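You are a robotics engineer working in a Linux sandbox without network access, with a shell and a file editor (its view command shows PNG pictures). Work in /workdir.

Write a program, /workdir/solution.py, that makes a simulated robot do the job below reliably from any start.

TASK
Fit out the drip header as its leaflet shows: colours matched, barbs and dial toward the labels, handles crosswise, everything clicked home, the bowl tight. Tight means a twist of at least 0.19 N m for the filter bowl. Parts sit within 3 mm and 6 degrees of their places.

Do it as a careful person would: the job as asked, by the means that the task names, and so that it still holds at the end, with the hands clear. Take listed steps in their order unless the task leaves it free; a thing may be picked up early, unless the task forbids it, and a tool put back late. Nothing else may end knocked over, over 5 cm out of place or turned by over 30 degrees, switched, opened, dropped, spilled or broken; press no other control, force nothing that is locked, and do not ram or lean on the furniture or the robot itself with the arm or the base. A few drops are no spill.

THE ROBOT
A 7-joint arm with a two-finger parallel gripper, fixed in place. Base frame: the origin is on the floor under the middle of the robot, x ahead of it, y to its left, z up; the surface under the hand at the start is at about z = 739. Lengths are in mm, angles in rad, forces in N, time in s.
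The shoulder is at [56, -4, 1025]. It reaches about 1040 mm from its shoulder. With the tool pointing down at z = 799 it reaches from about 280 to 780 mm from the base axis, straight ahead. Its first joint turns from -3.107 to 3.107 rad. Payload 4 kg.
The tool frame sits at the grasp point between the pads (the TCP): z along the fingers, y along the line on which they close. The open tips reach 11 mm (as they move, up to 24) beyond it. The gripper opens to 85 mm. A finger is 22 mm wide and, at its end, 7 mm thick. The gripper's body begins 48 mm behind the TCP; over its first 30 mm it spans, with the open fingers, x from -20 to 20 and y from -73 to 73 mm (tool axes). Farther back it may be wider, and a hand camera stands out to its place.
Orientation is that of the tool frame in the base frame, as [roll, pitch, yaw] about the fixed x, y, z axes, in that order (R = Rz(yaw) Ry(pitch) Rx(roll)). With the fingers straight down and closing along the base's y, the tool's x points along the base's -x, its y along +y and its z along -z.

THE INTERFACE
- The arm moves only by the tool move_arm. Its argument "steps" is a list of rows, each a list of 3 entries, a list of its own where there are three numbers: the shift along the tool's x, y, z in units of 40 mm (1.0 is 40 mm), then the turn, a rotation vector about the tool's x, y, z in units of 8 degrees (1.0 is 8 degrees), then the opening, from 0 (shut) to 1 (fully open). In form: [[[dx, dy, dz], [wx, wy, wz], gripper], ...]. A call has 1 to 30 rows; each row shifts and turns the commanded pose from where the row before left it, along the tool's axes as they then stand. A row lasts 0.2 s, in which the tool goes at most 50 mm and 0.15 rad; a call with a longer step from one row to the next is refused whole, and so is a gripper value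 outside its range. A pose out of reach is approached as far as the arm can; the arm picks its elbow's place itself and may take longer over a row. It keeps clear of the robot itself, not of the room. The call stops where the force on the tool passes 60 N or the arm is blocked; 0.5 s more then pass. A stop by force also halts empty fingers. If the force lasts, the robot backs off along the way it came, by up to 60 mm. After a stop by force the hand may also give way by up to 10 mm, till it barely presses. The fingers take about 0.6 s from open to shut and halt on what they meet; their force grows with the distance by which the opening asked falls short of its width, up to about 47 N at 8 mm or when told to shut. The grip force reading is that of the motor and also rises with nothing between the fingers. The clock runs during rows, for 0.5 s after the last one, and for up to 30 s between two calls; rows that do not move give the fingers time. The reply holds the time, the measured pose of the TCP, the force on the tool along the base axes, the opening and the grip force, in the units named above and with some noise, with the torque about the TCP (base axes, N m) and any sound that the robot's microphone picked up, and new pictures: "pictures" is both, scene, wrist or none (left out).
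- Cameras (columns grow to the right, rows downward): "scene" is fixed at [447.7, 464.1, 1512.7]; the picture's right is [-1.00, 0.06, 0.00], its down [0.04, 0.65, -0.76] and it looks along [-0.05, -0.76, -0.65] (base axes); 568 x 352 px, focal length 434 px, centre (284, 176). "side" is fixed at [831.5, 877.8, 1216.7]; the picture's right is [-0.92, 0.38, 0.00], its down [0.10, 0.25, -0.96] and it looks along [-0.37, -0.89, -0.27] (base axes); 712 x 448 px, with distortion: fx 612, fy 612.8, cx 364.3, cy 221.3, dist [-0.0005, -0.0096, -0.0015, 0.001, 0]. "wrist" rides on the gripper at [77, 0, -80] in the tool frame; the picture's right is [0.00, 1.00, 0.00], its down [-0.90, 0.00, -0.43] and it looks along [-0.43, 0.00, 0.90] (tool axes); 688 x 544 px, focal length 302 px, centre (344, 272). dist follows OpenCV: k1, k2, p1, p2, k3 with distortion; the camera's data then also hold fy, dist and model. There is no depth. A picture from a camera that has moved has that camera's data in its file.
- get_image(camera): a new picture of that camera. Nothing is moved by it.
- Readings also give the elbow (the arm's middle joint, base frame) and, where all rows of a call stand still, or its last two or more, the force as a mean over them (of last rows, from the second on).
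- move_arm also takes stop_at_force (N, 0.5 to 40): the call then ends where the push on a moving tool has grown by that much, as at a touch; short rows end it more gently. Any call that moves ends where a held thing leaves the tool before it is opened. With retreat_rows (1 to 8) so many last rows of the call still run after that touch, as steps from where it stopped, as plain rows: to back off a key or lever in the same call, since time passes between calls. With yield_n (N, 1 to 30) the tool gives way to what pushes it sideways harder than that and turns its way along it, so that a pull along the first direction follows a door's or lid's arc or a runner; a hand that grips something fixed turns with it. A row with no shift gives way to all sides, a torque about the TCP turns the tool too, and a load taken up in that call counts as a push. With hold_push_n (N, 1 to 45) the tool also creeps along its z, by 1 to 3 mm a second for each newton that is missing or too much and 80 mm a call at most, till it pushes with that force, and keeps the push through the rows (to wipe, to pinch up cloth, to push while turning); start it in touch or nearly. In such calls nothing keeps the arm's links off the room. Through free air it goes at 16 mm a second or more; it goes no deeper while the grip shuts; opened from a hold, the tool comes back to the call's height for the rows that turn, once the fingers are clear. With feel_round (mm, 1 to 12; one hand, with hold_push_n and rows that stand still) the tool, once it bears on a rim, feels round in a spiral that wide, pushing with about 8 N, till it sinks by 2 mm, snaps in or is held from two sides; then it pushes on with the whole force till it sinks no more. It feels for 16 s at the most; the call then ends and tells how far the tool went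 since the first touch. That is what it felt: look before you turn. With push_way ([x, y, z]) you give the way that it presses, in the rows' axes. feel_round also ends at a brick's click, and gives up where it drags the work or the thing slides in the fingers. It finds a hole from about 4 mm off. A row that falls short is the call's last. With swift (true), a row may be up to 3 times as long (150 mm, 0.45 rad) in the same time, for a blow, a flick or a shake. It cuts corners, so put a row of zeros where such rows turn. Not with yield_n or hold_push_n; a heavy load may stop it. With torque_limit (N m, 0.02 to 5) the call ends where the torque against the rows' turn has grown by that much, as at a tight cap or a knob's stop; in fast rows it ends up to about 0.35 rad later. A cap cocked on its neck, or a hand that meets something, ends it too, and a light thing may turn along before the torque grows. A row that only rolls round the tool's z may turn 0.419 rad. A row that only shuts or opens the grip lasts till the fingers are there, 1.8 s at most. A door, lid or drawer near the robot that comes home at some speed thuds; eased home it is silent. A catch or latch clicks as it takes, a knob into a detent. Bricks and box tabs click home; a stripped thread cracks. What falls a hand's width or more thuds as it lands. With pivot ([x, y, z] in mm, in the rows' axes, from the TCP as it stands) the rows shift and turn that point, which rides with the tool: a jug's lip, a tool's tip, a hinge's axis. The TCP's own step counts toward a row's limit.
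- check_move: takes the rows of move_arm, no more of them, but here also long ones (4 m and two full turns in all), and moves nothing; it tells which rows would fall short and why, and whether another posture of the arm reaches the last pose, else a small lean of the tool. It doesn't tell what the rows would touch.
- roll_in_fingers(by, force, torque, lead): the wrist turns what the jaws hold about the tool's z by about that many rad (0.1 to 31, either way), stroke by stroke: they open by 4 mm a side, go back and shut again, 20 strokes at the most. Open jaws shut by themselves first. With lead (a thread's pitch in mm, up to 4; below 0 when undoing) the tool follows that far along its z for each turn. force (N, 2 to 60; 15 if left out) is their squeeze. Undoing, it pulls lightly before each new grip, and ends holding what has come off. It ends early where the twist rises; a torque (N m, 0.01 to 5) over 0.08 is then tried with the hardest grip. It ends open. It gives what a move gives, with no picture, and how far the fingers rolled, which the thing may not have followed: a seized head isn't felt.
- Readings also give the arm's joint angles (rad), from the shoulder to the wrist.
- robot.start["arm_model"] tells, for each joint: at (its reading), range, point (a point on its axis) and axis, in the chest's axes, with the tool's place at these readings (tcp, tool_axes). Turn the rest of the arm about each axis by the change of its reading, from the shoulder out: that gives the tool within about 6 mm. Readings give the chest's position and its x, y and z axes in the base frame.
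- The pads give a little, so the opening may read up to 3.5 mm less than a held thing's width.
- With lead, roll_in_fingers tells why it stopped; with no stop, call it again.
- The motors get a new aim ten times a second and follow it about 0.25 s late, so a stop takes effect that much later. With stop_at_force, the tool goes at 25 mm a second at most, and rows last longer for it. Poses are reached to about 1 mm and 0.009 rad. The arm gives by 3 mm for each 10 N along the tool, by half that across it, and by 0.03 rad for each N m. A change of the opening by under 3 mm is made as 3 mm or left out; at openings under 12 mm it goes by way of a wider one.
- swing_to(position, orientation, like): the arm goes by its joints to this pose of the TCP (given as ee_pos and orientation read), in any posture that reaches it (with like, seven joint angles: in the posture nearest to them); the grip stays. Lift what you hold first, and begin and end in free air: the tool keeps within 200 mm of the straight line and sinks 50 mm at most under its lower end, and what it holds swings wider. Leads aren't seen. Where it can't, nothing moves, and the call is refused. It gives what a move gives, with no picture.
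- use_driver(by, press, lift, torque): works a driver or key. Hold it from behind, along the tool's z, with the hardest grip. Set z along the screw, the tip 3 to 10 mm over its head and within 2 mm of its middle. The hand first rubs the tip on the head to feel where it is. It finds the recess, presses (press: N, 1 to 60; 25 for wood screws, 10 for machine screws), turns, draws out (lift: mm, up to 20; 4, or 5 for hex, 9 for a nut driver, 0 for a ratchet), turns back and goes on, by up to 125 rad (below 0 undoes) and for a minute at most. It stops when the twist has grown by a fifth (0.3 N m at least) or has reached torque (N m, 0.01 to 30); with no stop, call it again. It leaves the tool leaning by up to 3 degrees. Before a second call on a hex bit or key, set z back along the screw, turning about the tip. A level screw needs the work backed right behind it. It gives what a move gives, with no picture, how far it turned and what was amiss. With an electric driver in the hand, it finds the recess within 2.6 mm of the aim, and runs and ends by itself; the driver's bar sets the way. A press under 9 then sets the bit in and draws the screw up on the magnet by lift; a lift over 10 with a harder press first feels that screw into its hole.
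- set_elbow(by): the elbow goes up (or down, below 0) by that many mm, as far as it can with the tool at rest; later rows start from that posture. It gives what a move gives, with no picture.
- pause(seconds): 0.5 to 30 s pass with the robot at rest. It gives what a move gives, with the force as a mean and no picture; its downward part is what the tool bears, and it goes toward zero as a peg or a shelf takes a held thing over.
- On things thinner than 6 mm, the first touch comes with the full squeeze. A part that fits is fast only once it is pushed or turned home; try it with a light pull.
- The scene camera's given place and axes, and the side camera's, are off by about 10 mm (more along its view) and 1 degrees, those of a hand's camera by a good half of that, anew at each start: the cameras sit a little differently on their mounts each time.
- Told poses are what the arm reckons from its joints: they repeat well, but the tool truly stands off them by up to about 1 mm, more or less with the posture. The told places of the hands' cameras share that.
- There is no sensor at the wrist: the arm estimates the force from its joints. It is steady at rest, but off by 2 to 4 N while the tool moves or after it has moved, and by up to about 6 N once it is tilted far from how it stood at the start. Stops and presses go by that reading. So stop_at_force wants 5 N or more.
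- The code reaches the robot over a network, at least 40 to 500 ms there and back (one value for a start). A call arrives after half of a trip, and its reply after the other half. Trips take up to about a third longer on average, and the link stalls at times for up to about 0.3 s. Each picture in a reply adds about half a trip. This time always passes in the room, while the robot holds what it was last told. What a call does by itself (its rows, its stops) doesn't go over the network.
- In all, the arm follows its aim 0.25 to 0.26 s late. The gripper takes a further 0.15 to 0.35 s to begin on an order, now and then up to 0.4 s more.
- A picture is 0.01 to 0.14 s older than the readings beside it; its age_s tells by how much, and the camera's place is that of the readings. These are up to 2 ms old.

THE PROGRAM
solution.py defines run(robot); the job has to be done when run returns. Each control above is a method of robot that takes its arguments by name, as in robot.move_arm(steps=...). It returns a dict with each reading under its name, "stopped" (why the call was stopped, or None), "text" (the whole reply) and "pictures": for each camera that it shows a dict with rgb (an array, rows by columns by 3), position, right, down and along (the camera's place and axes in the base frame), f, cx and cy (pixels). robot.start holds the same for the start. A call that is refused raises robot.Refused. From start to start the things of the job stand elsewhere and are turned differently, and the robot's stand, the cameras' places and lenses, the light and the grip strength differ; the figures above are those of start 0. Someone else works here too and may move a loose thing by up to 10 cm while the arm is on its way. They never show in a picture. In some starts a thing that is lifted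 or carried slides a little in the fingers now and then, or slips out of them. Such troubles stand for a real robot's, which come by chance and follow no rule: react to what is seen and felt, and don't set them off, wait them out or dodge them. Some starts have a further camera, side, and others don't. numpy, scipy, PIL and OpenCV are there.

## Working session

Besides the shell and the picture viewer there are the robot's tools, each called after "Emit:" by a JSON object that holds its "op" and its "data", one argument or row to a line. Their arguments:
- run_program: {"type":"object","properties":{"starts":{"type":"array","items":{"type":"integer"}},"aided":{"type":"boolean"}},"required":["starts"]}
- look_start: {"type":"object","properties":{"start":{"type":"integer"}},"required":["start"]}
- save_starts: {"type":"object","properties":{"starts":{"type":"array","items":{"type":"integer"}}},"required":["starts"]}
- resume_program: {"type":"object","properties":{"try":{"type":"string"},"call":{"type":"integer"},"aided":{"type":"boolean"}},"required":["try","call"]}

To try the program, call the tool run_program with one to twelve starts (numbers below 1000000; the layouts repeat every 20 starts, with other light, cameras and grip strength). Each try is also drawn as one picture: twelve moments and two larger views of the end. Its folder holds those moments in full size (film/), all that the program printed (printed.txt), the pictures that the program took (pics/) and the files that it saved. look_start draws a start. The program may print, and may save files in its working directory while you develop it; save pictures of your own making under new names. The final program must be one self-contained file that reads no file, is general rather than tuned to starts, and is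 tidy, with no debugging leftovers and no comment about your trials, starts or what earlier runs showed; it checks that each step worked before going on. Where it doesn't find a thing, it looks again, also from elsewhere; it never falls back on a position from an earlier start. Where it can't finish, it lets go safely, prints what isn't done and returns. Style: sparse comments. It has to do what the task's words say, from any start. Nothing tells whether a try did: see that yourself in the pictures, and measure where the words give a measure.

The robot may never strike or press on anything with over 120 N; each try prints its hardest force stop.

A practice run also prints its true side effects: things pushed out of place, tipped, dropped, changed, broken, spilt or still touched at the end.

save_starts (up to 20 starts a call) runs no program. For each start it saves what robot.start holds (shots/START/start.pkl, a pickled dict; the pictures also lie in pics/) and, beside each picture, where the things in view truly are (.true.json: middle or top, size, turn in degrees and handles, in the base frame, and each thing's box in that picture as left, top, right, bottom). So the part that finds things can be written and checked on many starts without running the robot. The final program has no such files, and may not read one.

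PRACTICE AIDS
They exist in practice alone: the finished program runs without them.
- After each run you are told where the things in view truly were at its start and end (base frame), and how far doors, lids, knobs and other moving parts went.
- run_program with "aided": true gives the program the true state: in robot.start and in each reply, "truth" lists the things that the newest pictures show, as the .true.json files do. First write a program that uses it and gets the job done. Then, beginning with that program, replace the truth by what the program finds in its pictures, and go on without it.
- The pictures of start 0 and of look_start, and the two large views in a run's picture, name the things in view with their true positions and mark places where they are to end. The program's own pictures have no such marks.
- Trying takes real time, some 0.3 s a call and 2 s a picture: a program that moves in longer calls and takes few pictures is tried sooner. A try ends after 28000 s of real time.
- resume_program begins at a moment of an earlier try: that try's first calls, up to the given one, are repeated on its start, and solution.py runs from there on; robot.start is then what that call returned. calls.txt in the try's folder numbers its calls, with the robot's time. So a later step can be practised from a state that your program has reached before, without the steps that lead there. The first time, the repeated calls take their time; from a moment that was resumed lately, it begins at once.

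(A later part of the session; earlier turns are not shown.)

```bash
cd /workdir && cat src/00_base.py src/10_arm.py src/12_move.py src/15_solid.py src/16_hand.py
```

```text
"""Fits out the drip header: cartridges, taps, handles, gauge, spine, disc pack and bowl, in the leaflet's order.

Lengths are in mm and angles in rad. A pose is a 4x4 matrix in the base frame unless it says otherwise.
"""
import collections
import functools
import itertools

import cv2
import numpy as np
from scipy.linalg import block_diag
from scipy.spatial import ConvexHull
from scipy.spatial.distance import cdist
from scipy.spatial.transform import Rotation

EX, EY, EZ = np.eye(3)
DEG = np.pi / 180
TABLE = 739.0


class Trouble(Exception):
    """A step did not work."""


def unit(v):
    v = np.asarray(v, float)
    return v / np.maximum(np.linalg.norm(v, axis=-1, keepdims=True), 1e-9)


def rot(vector):
    return cv2.Rodrigues(np.asarray(vector, float))[0]


def rotvec(R):
    return cv2.Rodrigues(np.ascontiguousarray(R))[0][:, 0]


def pose(R=None, t=(0, 0, 0)):
    T = np.eye(4)
    T[:3, 3] = t
    if R is not None:
        T[:3, :3] = R
    return T


def inv(T):
    return pose(T[:3, :3].T, -T[:3, :3].T @ T[:3, 3])


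def apply(T, points):
    return np.asarray(points, float) @ T[:3, :3].T + T[:3, 3]


def shifted(T, by):
    return pose(T[:3, :3], T[:3, 3] + by)


def turn(angle, axis=EZ):
    return pose(rot(angle * np.asarray(axis, float)))


def nudge(six):
    return pose(rot(six[3:]), six[:3])


def wrap(angle, period=2 * np.pi):
    return (angle + period / 2) % period - period / 2


def heading(v):
    return float(np.arctan2(v[1], v[0]))


def level(angle):
    return np.array([np.cos(angle), np.sin(angle), 0.0])


def angle_between(a, b):
    return float(np.arccos(np.clip(unit(a) @ unit(b), -1, 1)))


def frame(z, y, t=(0, 0, 0)):
    """The pose with this z axis whose y axis lies nearest to the one given."""
    z = unit(z)
    x = unit(np.cross(y, z))
    return pose(np.column_stack([x, np.cross(z, x), z]), t)


class Kinematics:
    """The arm's joints: where a posture puts the tool, and the postures that reach a tool pose."""
    UPPER, FORE, HAND = 420.8, 314.3, 309.5
    SWIVELS = np.linspace(-0.9, 0.9, 7)

    def __init__(self, start):
        model = start['arm_model']
        chest = pose(np.array(start['chest axes']).T, start['chest position'])
        self.rest = np.array(model['at'])
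        self.range = np.array(model['range'])
        self.points = apply(chest, model['point'])
        self.axes = unit(np.array(model['axis']) @ chest[:3, :3].T)
        self.tool = chest @ pose(np.array(model['tool_axes']).T, model['tcp'])
        self.shoulder = np.array([*self.points[0, :2], self.points[1, 2]])

    def chain(self, q):
        """The tool's pose and its Jacobian, in metres and rad."""
        T, points, axes = np.eye(4), [], []
        for point, axis, change in zip(self.points, self.axes, q - self.rest):
            points.append(apply(T, point))
            axes.append(T[:3, :3] @ axis)
            R = rot(axis * change)
            T = T @ pose(R, point - R @ point)
        T = T @ self.tool
        return T, np.hstack([np.cross(axes, T[:3, 3] - points) / 1000, axes]).T

    def forward(self, q):
        return self.chain(q)[0]

    def track(self, q, goal):
        """The posture that a straight move from this one ends in, or None where it can't be made."""
        for _ in range(40):
            T, J = self.chain(q)
            error = np.concatenate([(goal[:3, 3] - T[:3, 3]) / 1000, rotvec(goal[:3, :3] @ T[:3, :3].T)])
            if np.abs(error).max() < 3e-4:
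                return q if q[3] > 0.14 else None
            step = J.T @ np.linalg.solve(J @ J.T + 1e-6 * np.eye(6), error)
            q = q + step * min(1, 0.15 / np.abs(step).max())
            if (q < self.range[:, 0]).any() or (q > self.range[:, 1]).any():
                return None
        return None

    def postures(self, poses):
        """For each pose, rough joint angles at each swivel of the elbow and either way of the wrist, and their strain."""
        line = poses[:, None, :3, 3] - self.HAND * poses[:, None, :3, 2] - self.shoulder
        reach = np.linalg.norm(line, axis=-1, keepdims=True)
        along, span = line / reach, reach.clip(120, self.UPPER + self.FORE - 0.1)
        up = unit(EZ - along * along[..., 2:])
        a = (self.UPPER ** 2 - self.FORE ** 2 + span ** 2) / (2 * span)
        out = np.cos(self.SWIVELS)[:, None] * up + np.sin(self.SWIVELS)[:, None] * np.cross(along, up)
        upper = (a * along + np.sqrt(self.UPPER ** 2 - a ** 2) * out) / self.UPPER
        ahead = np.where((upper * along)[..., :2].sum(-1) < 0, -1, 1)
        q1, q2 = np.arctan2(ahead * upper[..., 1], ahead * upper[..., 0]), ahead * np.arccos(upper[..., 2].clip(-1, 1))
        R = self._zy(q1, q2)
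        fore = np.einsum('...ji,...j->...i', R, unit(line - self.UPPER * upper))
        q3, q4 = -np.arctan2(fore[..., 1], fore[..., 0]), np.arccos(fore[..., 2].clip(-1, 1))
        M = (R @ self._zy(-q3, q4)).swapaxes(-1, -2) @ (poses[:, None, :3, :3] * [-1, -1, 1])
        q5, q7 = -np.arctan2(M[..., 1, 2], M[..., 0, 2]), -np.arctan2(M[..., 2, 1], -M[..., 2, 0])
        q6 = np.arccos(M[..., 2, 2].clip(-1, 1))
        q = np.concatenate([np.stack([q1, q2, q3, q4, q5, q6, q7], -1),
                            np.stack([q1, q2, q3, q4, wrap(q5 + np.pi), -q6, wrap(q7 + np.pi)], -1)], 1)
        margin = np.minimum(q - self.range[:, 0], self.range[:, 1] - q).min(-1)
        reach, singular = reach[..., 0], np.exp(-(q[..., 5] / 0.3) ** 2) * np.sin(q[..., 4]) ** 2
        strain = (0.5 * np.tile(self.SWIVELS, 2) ** 2 + 0.05 * (q[..., 4] ** 2 + q[..., 2] ** 2) + 0.02 * q[..., 6] ** 2
                  + 12 * np.maximum(0.35 - margin, 0) ** 2 + np.maximum(reach - 710, 0) / 15 + 2 * singular)
        return q, np.where((margin > 0.04) & (reach < self.UPPER + self.FORE - 2), strain, np.inf)

    def easiest(self, *poses):
        """The least strained posture for the first pose from which straight moves reach the others, or None."""
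        q, strain = self.postures(np.array(poses))
        worst = strain.max(0)
        for k in np.argsort(worst)[:np.isfinite(worst).sum()]:
            joints = self.track(q[0, k], poses[0])
            if joints is not None and all(self.track(joints, T) is not None for T in poses[1:]):
                return joints
        return None

    @staticmethod
    def _zy(a, b):
        ca, sa, cb, sb = np.cos(a), np.sin(a), np.cos(b), np.sin(b)
        return np.stack([ca * cb, -sa, ca * sb, sa * cb, ca, sa * sb, -sb, 0 * a, cb], -1).reshape(*a.shape, 3, 3)


class Arm:
    """Sends moves to the robot and keeps its newest readings."""

    def __init__(self, robot):
        self.robot, self.model = robot, Kinematics(robot.start)
        self.opening = 1.0
        self.note(robot.start)

    def note(self, reply):
        self.tool = pose(Rotation.from_euler('xyz', reply['orientation']).as_matrix(), reply['ee_pos'])
        self.joints, self.gap = np.array(reply['joint angles']), reply['finger_gap']
        self.force, self.torque = np.array(reply['wrist_force']), np.array(reply['ft_torque'])
        self.stopped, self.text = reply.get('stopped'), reply.get('text', '')

    def call(self, name, **arguments):
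        try:
            self.note(getattr(self.robot, name)(**arguments))
        except self.robot.Refused as refusal:
            raise Trouble(f'the robot refused a move: {refusal}') from refusal

    def follow(self, poses, **options):
        """Goes through these poses, one row each; False if the move was cut short."""
        steps = [inv(a) @ b for a, b in zip([self.tool, *poses], poses)]
        rows = [[(T[:3, 3] / 40).tolist(), (rotvec(T[:3, :3]) / (8 * DEG)).tolist(), self.opening] for T in steps]
        for first in range(0, len(rows), 30):
            self.call('move_arm', steps=rows[first:first + 30], pictures='none', **options)
            if self.stopped:
                return False
        return True

    def line(self, goal, stride=25.0, **options):
        shift, spin = goal[:3, 3] - self.tool[:3, 3], rotvec(goal[:3, :3] @ self.tool[:3, :3].T)
        count = int(max(np.linalg.norm(shift) / stride, np.linalg.norm(spin) / 0.1)) + 1
        return self.follow([pose(rot(s * spin) @ self.tool[:3, :3], self.tool[:3, 3] + s * shift)
                            for s in np.arange(1, count + 1) / count], **options)

    def rise(self, height, stride=25.0):
        return self.line(shifted(self.tool, height * EZ), stride)

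    def settle(self, goal, within=0.5):
        """Takes up what the joints' friction left of a move."""
        for _ in range(3):
            error = inv(self.tool) @ goal
            if np.linalg.norm(error[:3, 3]) < within and np.linalg.norm(rotvec(error[:3, :3])) < 0.012:
                break
            self.line(goal)

    def rest(self, rows=1, **options):
        return self.follow([self.tool] * rows, **options)

    def set_gap(self, gap):
        self.opening = float(np.clip(gap / 85, 0, 1))
        self.rest()

    def swing(self, joints):
        T = self.model.forward(joints)
        self.call('swing_to', position=T[:3, 3].tolist(), like=joints.tolist(),
                  orientation=Rotation.from_matrix(T[:3, :3]).as_euler('xyz').tolist())
        return not self.stopped


class Solid:
    """A convex piece of one colour, kept as its corners and its face planes."""

    def __init__(self, corners, colour, planes=None):
        self.corners, self.colour = np.asarray(corners, float), colour
        self.planes = np.unique(ConvexHull(self.corners).equations.round(5), axis=0) if planes is None else planes
        self.middle = (self.corners.max(0) + self.corners.min(0)) / 2
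        self.radius = np.linalg.norm(self.corners - self.middle, axis=1).max()

    def at(self, T):
        return Solid(apply(T, self.corners), self.colour, self.planes @ inv(T))

    def distance(self, points):
        """Never more than the true distance; below zero inside."""
        return (points @ self.planes[:, :3].T + self.planes[:, 3]).max(-1)

    def crossing(self, origin, points):
        """Where rays from the origin enter, in units of the way to each point; infinite for a miss."""
        slope = (points - origin) @ self.planes[:, :3].T
        height = self.planes[:, :3] @ origin + self.planes[:, 3]
        t = -height / np.where(np.abs(slope) < 1e-9, 1e-9, slope)
        enter, leave = np.where(slope < 0, t, 0).max(1), np.where(slope >= 0, t, np.inf).min(1)
        return np.where(enter < leave, enter, np.inf)


def box(x, y, z, colour):
    return Solid(list(itertools.product(x, y, z)), colour)


def lathe(profile, colour, sides=24, phase=0.0):
    """The solid swept by (radius, height) pairs round the z axis."""
    angles = phase + np.arange(sides) * 2 * np.pi / sides
    return Solid([(r * np.cos(a), r * np.sin(a), z) for r, z in profile for a in angles], colour)


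def rod(radius, low, high, colour, sides=24, phase=0.0):
    return lathe([(radius, low), (radius, high)], colour, sides, phase)


def placed(solids, T):
    return [solid.at(T) for solid in solids]


def middle_of(solids):
    return max(solids, key=lambda solid: solid.radius).middle


BODY = np.array([(0, y, -66, 20) for y in (-22, 0, 22)] + [(0, y, -88, 30) for y in (-16, 16)]
                + [(0, 0, z, 41) for z in (-112, -140, -170)] + [(0, 0, z, 50) for z in (-205, -245, -285, -310)]
                + [(80, y, -95, 23) for y in (-10, 10)] + [(55, 0, -110, 20), (-42, 0, -92, 19), (-42, 0, -108, 19)]
                + [(x, y, -148, 20) for x in (45, 63) for y in (-30, 0, 30)], float)


def fingertip(gap):
    """How far the tips reach beyond the TCP."""
    return np.sqrt(56.7 ** 2 - (gap / 2 - 5.5) ** 2) - 32


def finger_shapes(gap):
    """The side view (y, z) of a finger and of its links, each with its half width."""
    y, z = gap / 2, fingertip(gap)
    pad = [(y, z), (y + 7, z), (y + 13, z - 6), (y + 13, z - 38), (y, z - 38)]
    links = [(y + 1, z - 43), (y + 13, z - 38), (y + 31, z - 44), (63 + gap / 10, -56 - gap / 4), (7, -77)]
    return (np.array(pad), 11), (np.array(links), 19)


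@functools.cache
def finger_solids(gap):
    return [Solid([(x, side * y, z) for x in (-half, half) for y, z in shape], 'black')
            for shape, half in finger_shapes(gap) for side in (-1, 1)]


@functools.cache
def hand_balls(gap):
    """Balls (x, y, z, radius) that cover the hand; the fingers are covered by bare points."""
    points = []
    for shape, half in finger_shapes(gap):
        for a, b in zip(shape, np.roll(shape, -1, 0)):
            edge = np.linspace(a, b, int(np.linalg.norm(b - a) / (0.65 * half)) + 1, endpoint=False)
            points += [(x, side * y, z, 0) for y, z in edge for x in np.linspace(-half, half, 4) for side in (-1, 1)]
    return np.vstack([points, BODY])


def balls_round(solids):
    return np.array([(*corner, 0) for solid in solids for corner in solid.corners[::1 + len(solid.corners) // 32]]
                    + [(*solid.middle, -solid.distance(solid.middle)) for solid in solids])


def clearance(T, balls, solids, enough=30.0):
    """The least distance from balls that ride on this pose to any of the solids."""
    centres, least = apply(T, balls[:, :3]), enough
    if not solids:
        return least
    middles, radii = np.array([s.middle for s in solids]), np.array([s.radius for s in solids])
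    near = cdist(middles, centres) - balls[:, 3] - radii[:, None]
    for k in np.flatnonzero(near.min(1) < enough):
        close = near[k] < least
        if close.any():
            least = min(least, (solids[k].distance(centres[close]) - balls[close, 3]).min())
    return least
```

```bash
cd /workdir && cat src/20_view.py src/25_fit.py src/30_header.py
```

```text
MOUNT = pose(np.array([[0, -0.9021, -0.4314], [1, 0, 0], [0, -0.4314, 0.9021]]), (77.0, 0.0, -79.7))
COLOURS = ('red', 'green', 'yellow', 'blue')
# Weights on white-balanced RGB that are high on a material and low on what lies round it.
CONTRAST = {'red': (1, -0.5, -0.5), 'green': (-1, 1.5, -0.5), 'yellow': (0.3, 0.7, -1), 'blue': (-0.5, -0.5, 1),
            'orange': (1.2, -0.4, -0.8), 'wood': (2, -0.5, -1.5), 'black': (-0.45, -0.33, -0.2),
            'white': (0.2, 0.33, 0.45), 'grey': (-2.6, -0.3, 2.6)}


def fill(canvas, pixels, value):
    hull = cv2.convexHull(np.rint(pixels.clip(-5000, 5000) * 8).astype(np.int32))
    cv2.fillConvexPoly(canvas, hull, value, shift=3)


class View:
    """One picture of the hand camera, white-balanced on the table top."""

    def __init__(self, picture, gap, eye, white=None):
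        told = pose(np.column_stack([picture['right'], picture['down'], picture['along']]), picture['position'])
        self.tool = told @ inv(MOUNT)
        self.gap, self.f, self.centre = gap, picture['f'], np.array([picture['cx'], picture['cy']]) - 0.5
        self.raw = picture['rgb']
        self.size = np.array(self.raw.shape[1::-1])
        self.set_eye(eye)
        self.white, field = self.table_colour(white)
        self.image = cv2.GaussianBlur(self.raw.astype(np.float32) / field, (0, 0), 0.6)
        self.maps, self.masks = {}, {}

    def set_eye(self, eye):
        self.eye = eye
        self.camera = self.tool @ eye
        self.origin = self.camera[:3, 3]
        self.fingers = placed(finger_solids(round(self.gap)), self.tool)
        self.hand = self.paint(self.fingers, 3)

    def table_colour(self, white):
        """The table's mean colour, and a smooth picture of it as if it filled the view."""
        logs = np.log(cv2.resize(self.raw, None, fx=1 / 8, fy=1 / 8, interpolation=cv2.INTER_AREA) + 0.5)
        v, u = np.meshgrid(*(np.linspace(-1, 1, n) for n in logs.shape[:2]), indexing='ij')
        terms = np.stack([1 + 0 * u, u, v, u * u, u * v, v * v], -1)
        free = ~self.hand[4::8, 4::8]
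        base = np.median(logs[free & (v < 0.3)], 0) if white is None else np.log(white)
        weights = np.zeros((6, 3))
        for tint, light in ((0.06, 0.6), (0.045, 0.5), (0.03, 0.4), (0.025, 0.3)):
            off = logs - base - terms @ weights
            plain = free & (np.abs(off - off.mean(-1, keepdims=True)).max(-1) < tint) & (np.abs(off.mean(-1)) < light)
            A = terms[plain]
            weights = np.linalg.solve(A.T @ A + np.diag([3, 15, 15, 40, 40, 40]), A.T @ (logs[plain] - base))
        field = np.exp(base + terms @ weights).astype(np.float32)
        return np.median(field, (0, 1)), cv2.resize(field, tuple(self.size))

    def project(self, points, camera=None):
        camera = self.camera if camera is None else camera
        local = (np.asarray(points, float) - camera[:3, 3]) @ camera[:3, :3]
        return local[..., :2] / np.maximum(local[..., 2:], 5.0) * self.f + self.centre

    def on_level(self, pixels, z):
        flat = (np.asarray(pixels, float) - self.centre) / self.f
        rays = flat @ self.camera[:3, :2].T + self.camera[:3, 2]
        return self.origin + rays * ((z - self.origin[2]) / np.minimum(rays[..., 2:], -0.02))

    def inside(self, pixels, border=3):
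        return ((pixels >= border) & (pixels < self.size - 1 - border)).all(-1)

    def read(self, image, pixels):
        at = np.clip(np.rint(pixels), 0, self.size - 1).astype(int)
        return image[at[..., 1], at[..., 0]]

    def paint(self, solids, grow=0):
        """The pixels that these solids cover."""
        canvas = np.zeros(self.raw.shape[:2], np.uint8)
        for solid in solids:
            ahead = (solid.corners - self.origin) @ self.camera[:3, 2] > 5
            if ahead.sum() > 2:
                fill(canvas, self.project(solid.corners[ahead]), 1)
        return cv2.dilate(canvas, np.ones((2 * grow + 1,) * 2)) > 0

    def contrast(self, colour):
        if colour not in self.maps:
            self.maps[colour] = self.image @ np.array(CONTRAST[colour], np.float32)
        return self.maps[colour]

    def mask(self, colour):
        if not self.masks:
            smooth = cv2.GaussianBlur(self.image, (0, 0), 0.6)
            hue, sat, value = cv2.split(cv2.cvtColor(smooth, cv2.COLOR_RGB2HSV))
            vivid = sat * value > 0.09
            cold = (hue > 185) & (hue < 260)
            self.masks = {
                'red': ((hue > 340) | (hue < 10)) & (sat > 0.42) & vivid,
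                'green': (hue > 105) & (hue < 175) & (sat > 0.25) & (sat * value > 0.06),
                'yellow': (hue > 37) & (hue < 62) & (sat > 0.46) & vivid,
                'blue': cold & (sat > 0.47) & vivid,
                'orange': (hue > 5) & (hue < 32) & (sat > 0.6) & vivid,
                'wood': (hue >= 10) & (hue <= 37) & (sat > 0.2) & (sat * value < 0.5),
                'grey': cold & (sat > 0.06) & (sat <= 0.47) & (value < 1.3),
                'black': (sat <= 0.47) & ((cold & (sat > 0.06) & (value < 0.85)) | (value < 0.27)),
                'white': (sat < 0.3) & ((cold & (sat > 0.045) & (value > 0.95)) | ((value > 1.3) & (cold | (sat < 0.06))))}
        return self.masks[colour]

    def blobs(self, mask, least):
        """The pixels of each connected patch of at least this many."""
        count, labels, stats, _ = cv2.connectedComponentsWithStats(mask.astype(np.uint8), connectivity=8)
        found = []
        for k in np.flatnonzero(stats[1:count, 4] >= least) + 1:
            x, y, w, h = stats[k, :4]
            found.append(np.argwhere(labels[y:y + h, x:x + w] == k)[:, ::-1] + [x, y])
        return found

    def edges(self, pixels, normals, colour, reach):
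        """Where the colour ends along each outward normal, and how sharply."""
        steps = np.arange(-reach - 2, reach + 2.1, 0.5)
        along = normals[:, ::-1] * [1, -1]
        spots = (pixels[:, None] + normals[:, None] * steps[:, None]).astype(np.float32)
        profile = sum(cv2.remap(self.contrast(colour), spots + (k * along[:, None]).astype(np.float32), None,
                                cv2.INTER_LINEAR, borderMode=cv2.BORDER_REPLICATE) for k in (-1.2, 0, 1.2)) / 3
        drop = (profile[:, :-6] + profile[:, 1:-5] + profile[:, 2:-4]
                - profile[:, 4:-2] - profile[:, 5:-1] - profile[:, 6:]) / 3
        steps = steps[3:-3]
        peak = np.zeros_like(drop, bool)
        peak[:, 1:-1] = (drop[:, 1:-1] >= drop[:, :-2]) & (drop[:, 1:-1] > drop[:, 2:])
        best = np.argmax(np.where(peak, drop * np.exp(-0.7 * (steps / reach) ** 2), -1), 1).clip(1, len(steps) - 2)
        rows = np.arange(len(best))
        before, top, after = (drop[rows, best + k] for k in (-1, 0, 1))
        fine = 0.25 * (after - before) / np.maximum(2 * top - before - after, 1e-6)
        return pixels + normals * (steps[best] + fine.clip(-0.5, 0.5))[:, None], np.where(peak[rows, best], top, 0)


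def solve(residuals, x, doubt, scale):
    """A robust Gauss-Newton step for unknowns whose prior about zero has this covariance; returns the new one too."""
    probe, prior = np.minimum(np.sqrt(np.diag(doubt)), 1.0) * 1e-3, np.linalg.inv(doubt)
    r, trust = residuals(x)
    J = np.column_stack([(residuals(x + step)[0] - r) / h for step, h in zip(np.diag(probe), probe)])
    change = np.zeros_like(x)
    for _ in range(4):
        weight = trust / (1 + ((r + J @ change) / scale) ** 2) ** 2
        H = J.T @ (J * weight[:, None]) + prior
        change = -np.linalg.solve(H, J.T @ (weight * r) + prior @ x)
    return x + change, np.linalg.inv(H)


def spread(*deviations):
    return np.diag(np.square(deviations))


def outline(view, solids, others=(), spacing=3.0):
    """Points on the visible outline of some solids, with their outward normals in the picture and their colours."""
    points, normals, owners = [], [], []
    for k, solid in enumerate(solids):
        flat = view.project(solid.corners)
        ring = cv2.convexHull(flat.astype(np.float32), returnPoints=False)[:, 0]
        sides = flat[np.roll(ring, -1)] - flat[ring]
        lengths = np.maximum(np.linalg.norm(sides, axis=1), 1e-6)
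        ends = np.cumsum(lengths)
        count = int(np.clip(ends[-1] / spacing, 10, 70))
        way = (np.arange(count) + 0.5) * ends[-1] / count
        side = np.searchsorted(ends, way)
        a, b = solid.corners[ring[side]], solid.corners[np.roll(ring, -1)[side]]
        share = 1 - (ends[side] - way) / lengths[side]
        share = share / np.linalg.norm(b - view.origin, axis=1) / (
            share / np.linalg.norm(b - view.origin, axis=1) + (1 - share) / np.linalg.norm(a - view.origin, axis=1))
        points.append(a + (b - a) * share[:, None])
        normals.append(sides[side, ::-1] * [1, -1] / lengths[side, None])
        owners.append(np.full(count, k))
    points, normals, owners = np.vstack(points), np.vstack(normals), np.concatenate(owners)
    colours = np.array([solid.colour for solid in solids])[owners]
    depth = (points - view.origin) @ view.camera[:3, 2]
    beyond = points + normals @ view.camera[:3, :2].T * (2.5 * depth / view.f)[:, None]
    seen = view.inside(view.project(points), 5) & (depth > 30)
    own = np.ones(len(points), bool)
    for k, solid in enumerate(solids):
        hit = np.where(owners == k, np.inf, solid.crossing(view.origin, beyond))
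        plain = (colours == solid.colour) | np.isin(colours, ('black', 'grey'))
        own &= ~((hit < 1 - 1 / depth) | (np.isfinite(hit) & plain))
        own &= (owners == k) | (solid.crossing(view.origin, points) > 1 - 1 / depth)
    rays = unit(points - view.origin)
    for solid in others:
        to_solid = solid.middle - view.origin
        if (np.linalg.norm(np.cross(rays, to_solid), axis=1) < solid.radius + 5).any():
            hit = np.minimum(solid.crossing(view.origin, beyond), solid.crossing(view.origin, points))
            alike = (colours == solid.colour) | (np.isin(colours, ('black', 'grey')) & (solid.colour in ('black', 'grey')))
            seen &= ~((hit < 1) | (np.isfinite(hit) & alike))
    keep = own & seen
    return points[keep], normals[keep], colours[keep], keep.sum() / max(own.sum(), 1)


def find_outline(view, points, normals, colours, reach):
    pixels = view.project(points)
    found, strength = pixels.copy(), np.zeros(len(pixels))
    for colour in set(colours):
        mine = colours == colour
        found[mine], strength[mine] = view.edges(pixels[mine], normals[mine], colour, reach)
    return found, np.clip(strength / 0.12 - 0.3, 0, 1)


def refine(sights, solids, T, doubt, reaches=(5, 3, 2)):
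    """Moves solids from this pose onto their outline in each (view, other solids).

    The doubt is the covariance of a shift and a turn about their middle, in the base axes; the new one is returned.
    """
    pivot = pose(t=apply(T, middle_of(solids)))
    base, x = inv(pivot) @ T, np.zeros(7)
    prior = block_diag(doubt, 0.5 ** 2)  # the last unknown is the blur's share in the outline, in pixels
    for reach in reaches:
        now, data = pivot @ nudge(x[:6]), []
        for view, others in sights:
            points, normals, colours, _ = outline(view, placed(solids, now @ base), others)
            if len(points):
                data.append((view, apply(inv(now), points), normals, *find_outline(view, points, normals, colours, reach)))
        if not data:
            break

        def residuals(x):
            moved = pivot @ nudge(x[:6])
            gaps = [((view.project(apply(moved, local)) - found) * normals).sum(1) + x[6]
                    for view, local, normals, found, _ in data]
            return np.concatenate(gaps), np.concatenate([trust for *_, trust in data]) * min(1.0, 3 / reach)

        x, doubt = solve(residuals, x, prior, max(0.5 * reach, 1.0))
    return pivot @ nudge(x[:6]) @ base, doubt[:6, :6]


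def agreement(view, solids, others=()):
    """How well the picture shows these solids (0 to 1), and the share of their outline that is in sight."""
    points, normals, colours, share = outline(view, solids, others, 2.0)
    if len(points) < 6:
        return 0.0, 0.0
    pixels = view.project(points)
    found, trust = find_outline(view, points, normals, colours, 3)
    slack = np.clip(0.8 * view.f / np.linalg.norm(points - view.origin, axis=1), 1.3, 2.2)
    sharp = trust * np.exp(-0.5 * (np.linalg.norm(found - pixels, axis=1) / slack) ** 2)
    filled = np.zeros(len(points))
    for colour in set(colours):
        mine = colours == colour
        filled[mine] = np.max([view.read(view.mask(colour), pixels[mine] - k * normals[mine]) for k in (2, 3.5)], 0)
    return float(np.mean(sharp * (0.25 + 0.75 * filled))), share


# The header's frame lies on the table under the filter head: x along the pipe to the outlets, y away from the labels.
BOARD_TOP = 15.0
GAUGE_X = 68.0
OUTLET_X = (132.0, 196.0, 260.0, 324.0)
LABELS = [(x, -60.0, 28.0, 13.0) for x in OUTLET_X] + [(0.0, -60.0, 28.0, 10.0)]
ALONG_PIPE = pose(t=(0, 0, 35)) @ turn(np.pi / 2, EY)
HEADER = [box((-63, 362), (-76.5, 41.5), (0, BOARD_TOP), 'wood'),
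          rod(18.5, -63, -42, 'blue', 12).at(ALONG_PIPE), rod(18.5, -42, 362, 'black', 12).at(ALONG_PIPE),
          rod(26, BOARD_TOP, 59, 'black', 16), rod(22, 59, 70, 'black', 16),
          rod(11, 50, 71, 'yellow', 12).at(pose(t=(GAUGE_X, 0, 0)))]
HEADER += [rod(radius, 40, top, 'black', 12).at(pose(t=(x, 0, 0))) for x in OUTLET_X for radius, top in ((18, 59), (12, 73))]
HEADER += [box((x - 5, x + 5), (-22, 22), (BOARD_TOP, 46), 'grey') for x in (42, 164, 292)]


def label_points(label, inset, count=5):
    x, y, half_x, half_y = label
    grid = np.array(list(itertools.product(np.linspace(-1, 1, count), (-1, 0, 1))))
    return np.column_stack([grid * [half_x - inset, half_y - inset] + [x, y], np.full(len(grid), BOARD_TOP)])


def spot_header(view):
    """A rough pose of the header and the colours of its labels, or None."""
    patches = []
    for colour in COLOURS:
        closed = cv2.morphologyEx(view.mask(colour).astype(np.uint8), cv2.MORPH_CLOSE, np.ones((3, 3)))
        for pixels in view.blobs(closed, 60):
            flat = view.on_level(pixels, TABLE + BOARD_TOP)
            if 35 < max(cv2.minAreaRect(flat[:, :2].astype(np.float32))[1]) < 75:
                patches.append(flat.mean(0))
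    inner = np.array([label_points(label, 3) for label in LABELS])
    wood = label_points((150, -35, 180, 6), 0, 15)
    best = (0.0, None, None)
    for a, b in itertools.permutations(patches, 2):
        span = np.linalg.norm(b - a)
        for i, j in itertools.combinations(range(4), 2):
            if abs(span / (OUTLET_X[j] - OUTLET_X[i]) - 1) > 0.12:
                continue
            T = turn(heading(b - a))
            T[:3, 3] = (a + b) / 2 - apply(T, [(OUTLET_X[i] + OUTLET_X[j]) / 2, LABELS[0][1], BOARD_TOP])
            pixels = view.project(apply(T, inner))
            shares = np.array([view.read(view.mask(c), pixels[:4]).mean(1) for c in COLOURS])
            order = [COLOURS[k] for k in shares.argmax(0)]
            score = shares.max(0).sum() + view.read(view.mask('wood'), view.project(apply(T, wood))).mean()
            score += view.read(view.mask('white'), pixels[4]).mean()
            if len(set(order)) == 4 and shares.max(0).min() > 0.2 and score > best[0]:
                best = (score, T, order)
    return best[1:] if best[0] > 2.8 else None


def header_marks(colours):
    """Edges that tell where the header is: (points, tangents, colour), with the colour on the tangent's left."""
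    marks = []
    for (x, y, half_x, half_y), colour in zip(LABELS, [*colours, 'white']):
        corners = np.array([(x + i * half_x, y + j * half_y, BOARD_TOP) for i, j in ((-1, -1), (1, -1), (1, 1), (-1, 1))])
        sides = np.roll(corners, -1, 0) - corners
        shares = np.linspace(0.15, 0.85, 6)[:, None, None]
        marks.append(((corners + shares * sides).reshape(-1, 3), np.tile(unit(sides), (6, 1)), colour))
    ring = np.array([level(a) for a in np.arange(20) * np.pi / 10])
    for x, z, radius in [(x, 73, 7.3) for x in OUTLET_X] + [(0, 70, 7.8), (GAUGE_X, 71, 5.3)]:
        marks.append((ring * radius + [x, 0, z], np.cross(EZ, ring), 'black'))
    return marks


def find_marks(view, header, marks, reach):
    rows = []
    for spots, tangents, colour in marks:
        pixels = view.project(apply(header, spots))
        normals = unit(view.project(apply(header, spots + tangents)) - pixels)[:, ::-1] * [-1, 1]
        found, strength = view.edges(pixels, normals, colour, reach)
        seen = view.inside(pixels) & ~view.read(view.hand, pixels) & (colour != 'black' or reach < 5)
        rows.append((spots, found, normals, seen * (strength > 0.08) * 2.0))
    return [np.concatenate(column) for column in zip(*rows)]


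def fit_marks(views, edges, header, scale):
    """The header's pose and the camera's place on the hand that explain these edges, and the share that they do."""
    def unpack(x):
        return header @ nudge([*x[:3], 0, 0, x[3]]), MOUNT @ nudge(x[4:])

    def residuals(x):
        where, eye = unpack(x)
        gaps = [((view.project(apply(where, spots), view.tool @ eye) - found) * normals).sum(1)
                for view, (spots, found, normals, _) in zip(views, edges)]
        return np.concatenate(gaps), np.concatenate([trust for *_, trust in edges])

    x = np.zeros(10)
    for wide in (30, 5, scale):
        x, _ = solve(residuals, x, spread(20, 20, 0.4, 0.05, 6, 6, 6, 0.015, 0.015, 0.015), wide)
    gaps, trust = residuals(x)
    where, eye = unpack(x)
    for view in views:
        view.set_eye(eye)
    return where, eye, np.mean(np.abs(gaps[trust > 0]) < 1)


def calibrate(views, colours):
    """The header's pose, the camera's true place on the hand, and how well they fit; None without enough views."""
    marks, used, edges = header_marks(colours), [], []
    for view in views:
        spotted = spot_header(view)
        if spotted and spotted[1] == colours:
            header = spotted[0]
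            for reach in (8, 5, 3):
                found = find_marks(view, header, marks, reach)
                header, _, share = fit_marks([view], [found], header, reach / 3)
            if share > 0.7:
                used.append(view)
                edges.append(found)
    if len(used) < 3:
        return None
    header = fit_marks(used, edges, header, 1.0)[0]
    return fit_marks(used, [find_marks(view, header, marks, 2.5) for view in used], header, 0.7)
```

```bash
cd /workdir && cat src/35_parts.py src/40_scene.py
```

```text
SIDEWAYS = turn(np.pi / 2, EX)
# A grip line runs through a part between these two points; the pads close on it, along one of its ways or any way.
GripLine = collections.namedtuple('GripLine', 'start end width ways')


class Thing:
    """A thing's frame has its origin at the foot and z up its axis. It rests at one of its (tilt, spin) in degrees."""
    rests = [(0, 0)]
    turns = 0  # how many turns about its axis look alike; 0 for a round thing

    def __init__(self, colour):
        self.colour, self.body = colour, self.build(colour)
        self.middle = middle_of(self.body)
        self.corners = np.vstack([solid.corners for solid in self.body])
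        self.radius = np.linalg.norm(self.corners - self.middle, axis=1).max()
        self.put(None)

    def put(self, T, doubt=None):
        self.pose, self.doubt = T, doubt
        self.solids = [] if T is None else placed(self.body, T)

    def resting(self, rest, yaw, spot):
        """The pose in this rest with the middle over a spot and the lowest corner on it."""
        T = turn(yaw) @ turn(rest[0] * DEG, EX) @ turn(rest[1] * DEG)
        return shifted(T, spot - [*apply(T, self.middle)[:2], apply(T, self.corners)[:, 2].min()])

    def yaws(self, rest):
        if rest[0] % 180:
            return np.arange(24) * np.pi / 12
        return np.arange(24 // self.turns) * np.pi / 12 if self.turns else [0.0]

    def apart(self, A, B):
        """How far two poses of it differ, at its ends and, unless it is round, at its sides."""
        ends = np.array([(0, 0, 0), (0, 0, self.corners[:, 2].max()), (self.turns and 20, 0, 0)])
        return min(np.linalg.norm(apply(A @ turn(2 * np.pi * k / max(self.turns, 1)), ends) - apply(B, ends), axis=1).max()
                   for k in range(max(self.turns, 1)))

    def __str__(self):
        return f'{self.colour} {self.name}' if self.colour in COLOURS else self.name


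class LongRack(Thing):
    name, turns = 'long rack', 2

    @staticmethod
    def build(colour):
        return [box((-94, 94), (-22, 22), (0, 19), colour)]


class ShortRack(Thing):
    name, turns = 'short rack', 2

    @staticmethod
    def build(colour):
        return [box((-65, 65), (-22, 22), (0, 19), colour)]


class Part(Thing):
    """Fitted, a part is turned as the header's frame is, with its foot at x and the height of its seat."""

    def __init__(self, colour, x):
        super().__init__(colour)
        self.x, self.balls, self.fitted = x, balls_round(self.body), False


class Cartridge(Part):
    name, height, seat = 'cartridge', 32, 45
    rests = [(0, 0), (90, 0)]
    grips = [GripLine((0, 0, 2), (0, 0, 30), 14, None)]

    @staticmethod
    def build(colour):
        return [lathe([(5.5, 0), (7, 2), (7, 30), (5.5, 32)], colour, 16)]


class Tap(Part):
    name, height, seat, turns = 'tap', 61, 59, 1
    rests = [(0, 0)] + [(90, spin) for spin in (74, -74, 110, -110, 145, -145, 180)]
    grips = [GripLine((0, 0, 1), (0, 0, 33), 34, None)]

    @staticmethod
    def build(colour):
        return [rod(17.2, 0, 34, colour, 12, np.pi / 12), rod(16, 34, 52, 'black'),
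                box((-3.5, 3.5), (-3.5, 3.5), (52, 61), 'yellow'),
                rod(4.5, 15, 38, 'black', 12).at(pose(t=(0, 0, 43)) @ SIDEWAYS)]


class Handle(Part):
    name, height, seat, turns = 'handle', 17, 111, 2
    rests = [(0, 0), (90, 11), (90, -11)]
    grips = [GripLine((0, 0, 0), (0, 0, 17), 16, [EY]), GripLine((0, 0, 0), (0, 0, 17), 40, [EX])]

    @staticmethod
    def build(colour):
        plan = [(i * x, j * y) for x, y in ((20, 4.1), (1, 7.8)) for i in (-1, 1) for j in (-1, 1)]
        return [Solid([(x, y, z) for x, y in plan for z in (0, 17)], colour)]


class Gauge(Part):
    name, height, seat, turns = 'gauge', 70, 55.5, 1
    rests = [(90, 0), (90, 180)] + [(tilt, spin) for tilt in (68, 100, 130, 165) for spin in (90, -90)]
    grips = [GripLine((0, -11, 47.5), (0, 11, 47.5), 45, [EX]), GripLine((0, 0, 30), (0, 0, 66), 22, [EY])]

    @staticmethod
    def build(colour):
        face = pose(t=(0, 0, 47.5)) @ SIDEWAYS
        return [rod(22.5, -11, 11, colour, 32).at(face), rod(20, 11, 11.2, 'white').at(face),
                rod(8.7, 15.5, 26, 'yellow', 6), rod(5, 0, 15.5, 'yellow', 12)]


class Spine(Part):
    name, height, seat = 'spine', 92, 56
    rests = [(0, 0), (90, 0)]
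    grips = [GripLine((0, 0, 4), (0, 0, 88), 15, None)]

    @staticmethod
    def build(colour):
        return [lathe([(7.5, 0), (7.5, 88), (5, 92)], colour, 16)]


class Pack(Part):
    name, height, seat = 'disc pack', 64, 70
    rests = [(0, 0), (90, 0)]
    grips = [GripLine((0, 0, 1), (0, 0, 63), 36, None)]

    @staticmethod
    def build(colour):
        return [rod(18, 0, 64, colour)]


class Bowl(Part):
    name, height, seat = 'bowl', 107, 59
    rests = [(0, 0), (92, 0)]
    grips = [GripLine((0, 0, 30), (0, 0, 98), 50, None)]

    @staticmethod
    def build(colour):
        return [rod(28, 0, 28, colour), lathe([(25, 28), (25, 98), (22, 103.6), (8, 107)], colour)]


def job_parts(colours):
    """All parts in the leaflet's order, for outlets whose labels have these colours."""
    return ([kind(colour, x) for kind in (Cartridge, Tap, Handle) for colour, x in zip(colours, OUTLET_X)]
            + [Gauge('black', GAUGE_X), Spine('white', 0), Pack('orange', 0), Bowl('grey', 0)])


DARK = ('black', 'grey')
CROSS = cv2.getStructuringElement(cv2.MORPH_CROSS, (3, 3))
SHEET = box((-212, 212), (0, 2), (0, 302), 'white').at(turn(-29 * DEG, EX))
LEAFLET = Solid(np.vstack([SHEET.corners, [(x, 200, 0) for x in (-212, 212)]]), 'print')


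def find_leaflet(views, header):
    """The pose of the leaflet's lower edge, or None."""
    xs, ys, cell = np.arange(-500, 800, 4.0), np.arange(20, 500, 4.0), 4.0
    ground = apply(header, np.stack(np.broadcast_arrays(xs, ys[:, None], 0.0), -1))
    paper, count = np.zeros(ground.shape[:2]), np.full(ground.shape[:2], 0.3)
    for view in views:
        pixels = view.project(ground)
        seen = view.inside(pixels) & ~view.read(view.hand, pixels)
        paper += seen * (2.0 * view.read(view.mask('white'), pixels) - 1)
        count += seen
    dx, dy = np.meshgrid(np.arange(-62, 63) * cell, np.arange(-36, 37) * cell)
    best = (0.45, None)
    for yaw in np.arange(-30, 31, 1.5) * DEG:
        along, back = np.abs(dx * np.cos(yaw) + dy * np.sin(yaw)), dy * np.cos(yaw) - dx * np.sin(yaw)
        margin = (along < 212) & (back > 0) & (back < 16)
        around = (along < 236) & (np.abs(back) < 16) & ~margin
        stencil = (margin / margin.sum() - around / around.sum()) / 2
        score = cv2.filter2D(paper / count, -1, stencil, borderType=cv2.BORDER_CONSTANT)
        row, column = np.unravel_index(score.argmax(), score.shape)
        if score.max() > best[0]:
            best = (score.max(), header @ pose(rot(yaw * EZ), (xs[column], ys[row], 0)))
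    if best[1] is None:
        return None
    return refine([(view, view.fingers) for view in views], [SHEET], best[1], spread(9, 9, 0.5, 0.01, 0.01, 0.03))[0]


class Window:
    """A small, evenly scaled part of a view, for holding stencils of a thing against it."""
    CELL = 1.5

    def __init__(self, view, centre, reach, known):
        self.view, self.size = view, 2 * int(reach / self.CELL) + 1
        self.scale = max((centre - view.origin) @ view.camera[:3, 2], 60) / view.f / self.CELL
        self.corner = view.project(centre) - self.size // 2 / self.scale
        self.known = [solid for solid in known if (solid.middle - view.origin) @ view.camera[:3, 2] > 0]
        self.covered = self.paint(self.known) | (self.cut(~view.hand) < 0.5)
        self.cache = {}

    def cut(self, image):
        warp = np.column_stack([np.eye(2), -self.corner]) * self.scale
        return cv2.warpAffine(image.astype(np.float32), warp, (self.size, self.size))

    def cells(self, points):
        return (self.view.project(points) - self.corner) * self.scale

    def paint(self, solids):
        canvas = np.zeros((self.size, self.size), np.uint8)
        for solid in solids:
            fill(canvas, self.cells(solid.corners), 1)
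        return cv2.dilate(canvas, np.ones((3, 3))) > 0

    def evidence(self, colour):
        """1 where the colour shows and nothing known accounts for it, 0 where something known is, else -1."""
        if colour not in self.cache:
            alike = DARK if colour in DARK else ('wood', 'orange') if colour in ('wood', 'orange') else (colour,)
            taken = self.paint([solid for solid in self.known if solid.colour in (*alike, 'print')])
            shows = self.cut(self.view.mask(colour) & ~self.view.hand) * ~taken
            self.cache[colour] = (shows - (1 - shows) * ~self.covered).astype(np.float32)
        return self.cache[colour]

    def stencils(self, thing, T):
        """For each of the thing's colours, the weight of every cell; those round its outline count against it."""
        canvas, colours = np.zeros((self.size, self.size), np.uint8), []
        eye = apply(inv(T), self.view.origin)
        for solid in sorted(thing.body, key=lambda solid: -np.linalg.norm(solid.middle - eye)):
            colours += [] if solid.colour in colours else [solid.colour]
            fill(canvas, self.cells(apply(T, solid.corners)), 1 + colours.index(solid.colour))
        areas = {colour: cv2.erode((canvas == k + 1).astype(np.float32), CROSS) for k, colour in enumerate(colours)}
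        total = sum(area.sum() ** 0.5 for area in areas.values()) + 1
        inner = {colour: area / (area.sum() ** 0.5 * total + 1) for colour, area in areas.items()}
        ring = (cv2.dilate(canvas, np.ones((7, 7))) > 0) & (cv2.dilate(canvas, np.ones((3, 3))) == 0)
        return inner, (ring / (ring.sum() + 1) * 1.5).astype(np.float32)

    def score(self, thing, T):
        """How well the thing at this pose fills its stencil, at most 1, and the share of it that could be judged."""
        inner, ring = self.stencils(thing, T)
        total = sum((weights * self.evidence(colour)).sum() for colour, weights in inner.items())
        judged = sum((weights * np.abs(self.evidence(colour))).sum() for colour, weights in inner.items())
        return total - (ring * self.evidence(thing.colour).clip(0)).sum(), judged

    def slide(self, thing, T):
        """The best score as the thing slides over its support from this pose, and the pose that gives it."""
        inner, ring = self.stencils(thing, T)
        x, y, w, h = cv2.boundingRect((ring > 0).astype(np.uint8))
        if not w:
            return -1.0, T

        def match(image, weights):
            return cv2.matchTemplate(image, weights[y:y + h, x:x + w], cv2.TM_CCORR)

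        scores = sum(match(self.evidence(colour), weights) for colour, weights in inner.items())
        scores -= match(self.evidence(thing.colour).clip(0), ring)
        _, best, _, place = cv2.minMaxLoc(scores)
        middle = apply(T, thing.middle)
        pixel = self.view.project(middle) + (np.array(place) - [x, y]) / self.scale
        return best, shifted(T, self.view.on_level(pixel, middle[2]) - middle)


class Scene:
    """What is known of the things on the table."""
    ORDER = (LongRack, ShortRack, Pack, Tap, Bowl, Gauge, Spine, Handle, Cartridge)

    def __init__(self, header, colours):
        self.header, self.parts = header, job_parts(colours)
        self.racks = [LongRack('wood'), ShortRack('wood')]
        self.things = sorted(self.racks + self.parts, key=lambda thing: self.ORDER.index(type(thing)))
        self.fixed = placed(HEADER, header)
        self.labels = [box((x - a, x + a), (y - b, y + b), (BOARD_TOP, BOARD_TOP + 0.1), colour).at(header)
                       for (x, y, a, b), colour in zip(LABELS, [*colours, 'white'])]
        self.leaflet = box((-200, 560), (140, 500), (0, 275), 'print').at(header)
        self.bounds = [box((800, 900), (-900, 600), (-100, 900), 'print').at(header),
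                       box((-900, 900), (520, 600), (-100, 900), 'print').at(header)]

    def solids(self, *without):
        return self.fixed + [self.leaflet] + [s for thing in self.things if thing not in without for s in thing.solids]

    def on_table(self, spot):
        x, y, _ = apply(inv(self.header), spot)
        return -490 < x < 785 and -325 < y < 480

    def support(self, spot):
        """The spot on the board, rack or table under this one."""
        for solid in [self.fixed[0]] + [solid for rack in self.racks for solid in rack.solids]:
            if solid.distance(np.array([*spot[:2], TABLE + 8])) < -3:
                return np.array([*spot[:2], solid.corners[:, 2].max()])
        return np.array([*spot[:2], TABLE])

    def sights(self, thing, T, views):
        """The nearest views that have this pose in them, each with all else that it shows."""
        middle, others = apply(T, thing.middle), self.solids(thing) + self.labels
        near = sorted((view for view in views if view.inside(view.project(middle), 8)
                       and not view.read(view.hand, view.project(middle))),
                      key=lambda view: np.linalg.norm(middle - view.origin))
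        return [(view, others + view.fingers) for view in near[:4]]

    @staticmethod
    def judge(thing, T, sights):
        """How well the views bear out this pose, up to 1, and how many whole views of it they amount to."""
        total = weight = 0.0
        for view, others in sights:
            region, judged = Window(view, apply(T, thing.middle), 1.4 * thing.radius + 8, others).score(thing, T)
            edges, _ = agreement(view, placed(thing.body, T), others)
            total, weight = total + (0.65 * region + 0.35 * edges * judged), weight + judged
        return total / (weight + 0.08), weight

    def guesses(self, thing, view):
        """Rough poses of the thing on patches of its colour that nothing known accounts for."""
        known = self.solids(thing) + self.labels
        alike = (*(DARK if thing.colour in DARK else (thing.colour,)), 'print')
        fresh = view.mask(thing.colour) & ~view.hand & ~view.paint([s for s in known if s.colour in alike], 2)
        fresh = cv2.morphologyEx(fresh.astype(np.uint8), cv2.MORPH_OPEN, np.ones((3, 3)))
        for pixels in view.blobs(fresh, 20):
            flat = view.on_level(pixels, TABLE + 15)
            centre = flat.mean(0)
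            pixel = np.linalg.norm(centre - view.origin) / view.f
            if not self.on_table(centre) or pixel > 2.2 or len(pixels) * pixel ** 2 < 0.2 * thing.radius ** 1.8:
                continue
            extent = min(np.linalg.norm(flat - centre, axis=1).max(), 70)
            window = Window(view, centre, 1.3 * thing.radius + 0.7 * extent + 12, known)
            for rest in thing.rests:
                spot = view.on_level(pixels.mean(0), apply(thing.resting(rest, 0, TABLE * EZ), thing.middle)[2])
                options = [window.slide(thing, thing.resting(rest, yaw, self.support(spot))) for yaw in thing.yaws(rest)]
                best = max(range(len(options)), key=lambda k: options[k][0])
                yield options[best]
                if rest[0] % 180 and not thing.turns:
                    yield options[best - len(options) // 2]

    def search(self, thing, views):
        """Looks for a thing whose place is not known."""
        guesses = sorted((guess for view in views for guess in self.guesses(thing, view)), key=lambda guess: -guess[0])
        best = (0.5, None, None)
        tried = []
        for score, T in guesses:
            if score < max(0.25, guesses[0][0] - 0.3) or len(tried) == 7:
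                break
            if any(thing.apart(T, other) < 6 for other in tried):
                continue
            tried.append(T)
            sights = self.sights(thing, T, views)
            tip = 0.003 if T[2, 2] > 0.999 else 0.15
            T, doubt = refine(sights, thing.body, T, spread(4, 4, 0.2 + 12 * tip, tip, tip, 0.15))
            score, weight = self.judge(thing, T, sights)
            if score > best[0] and weight > 0.35:
                best = (score, T, doubt)
        thing.score = best[0]
        thing.put(*best[1:])
```

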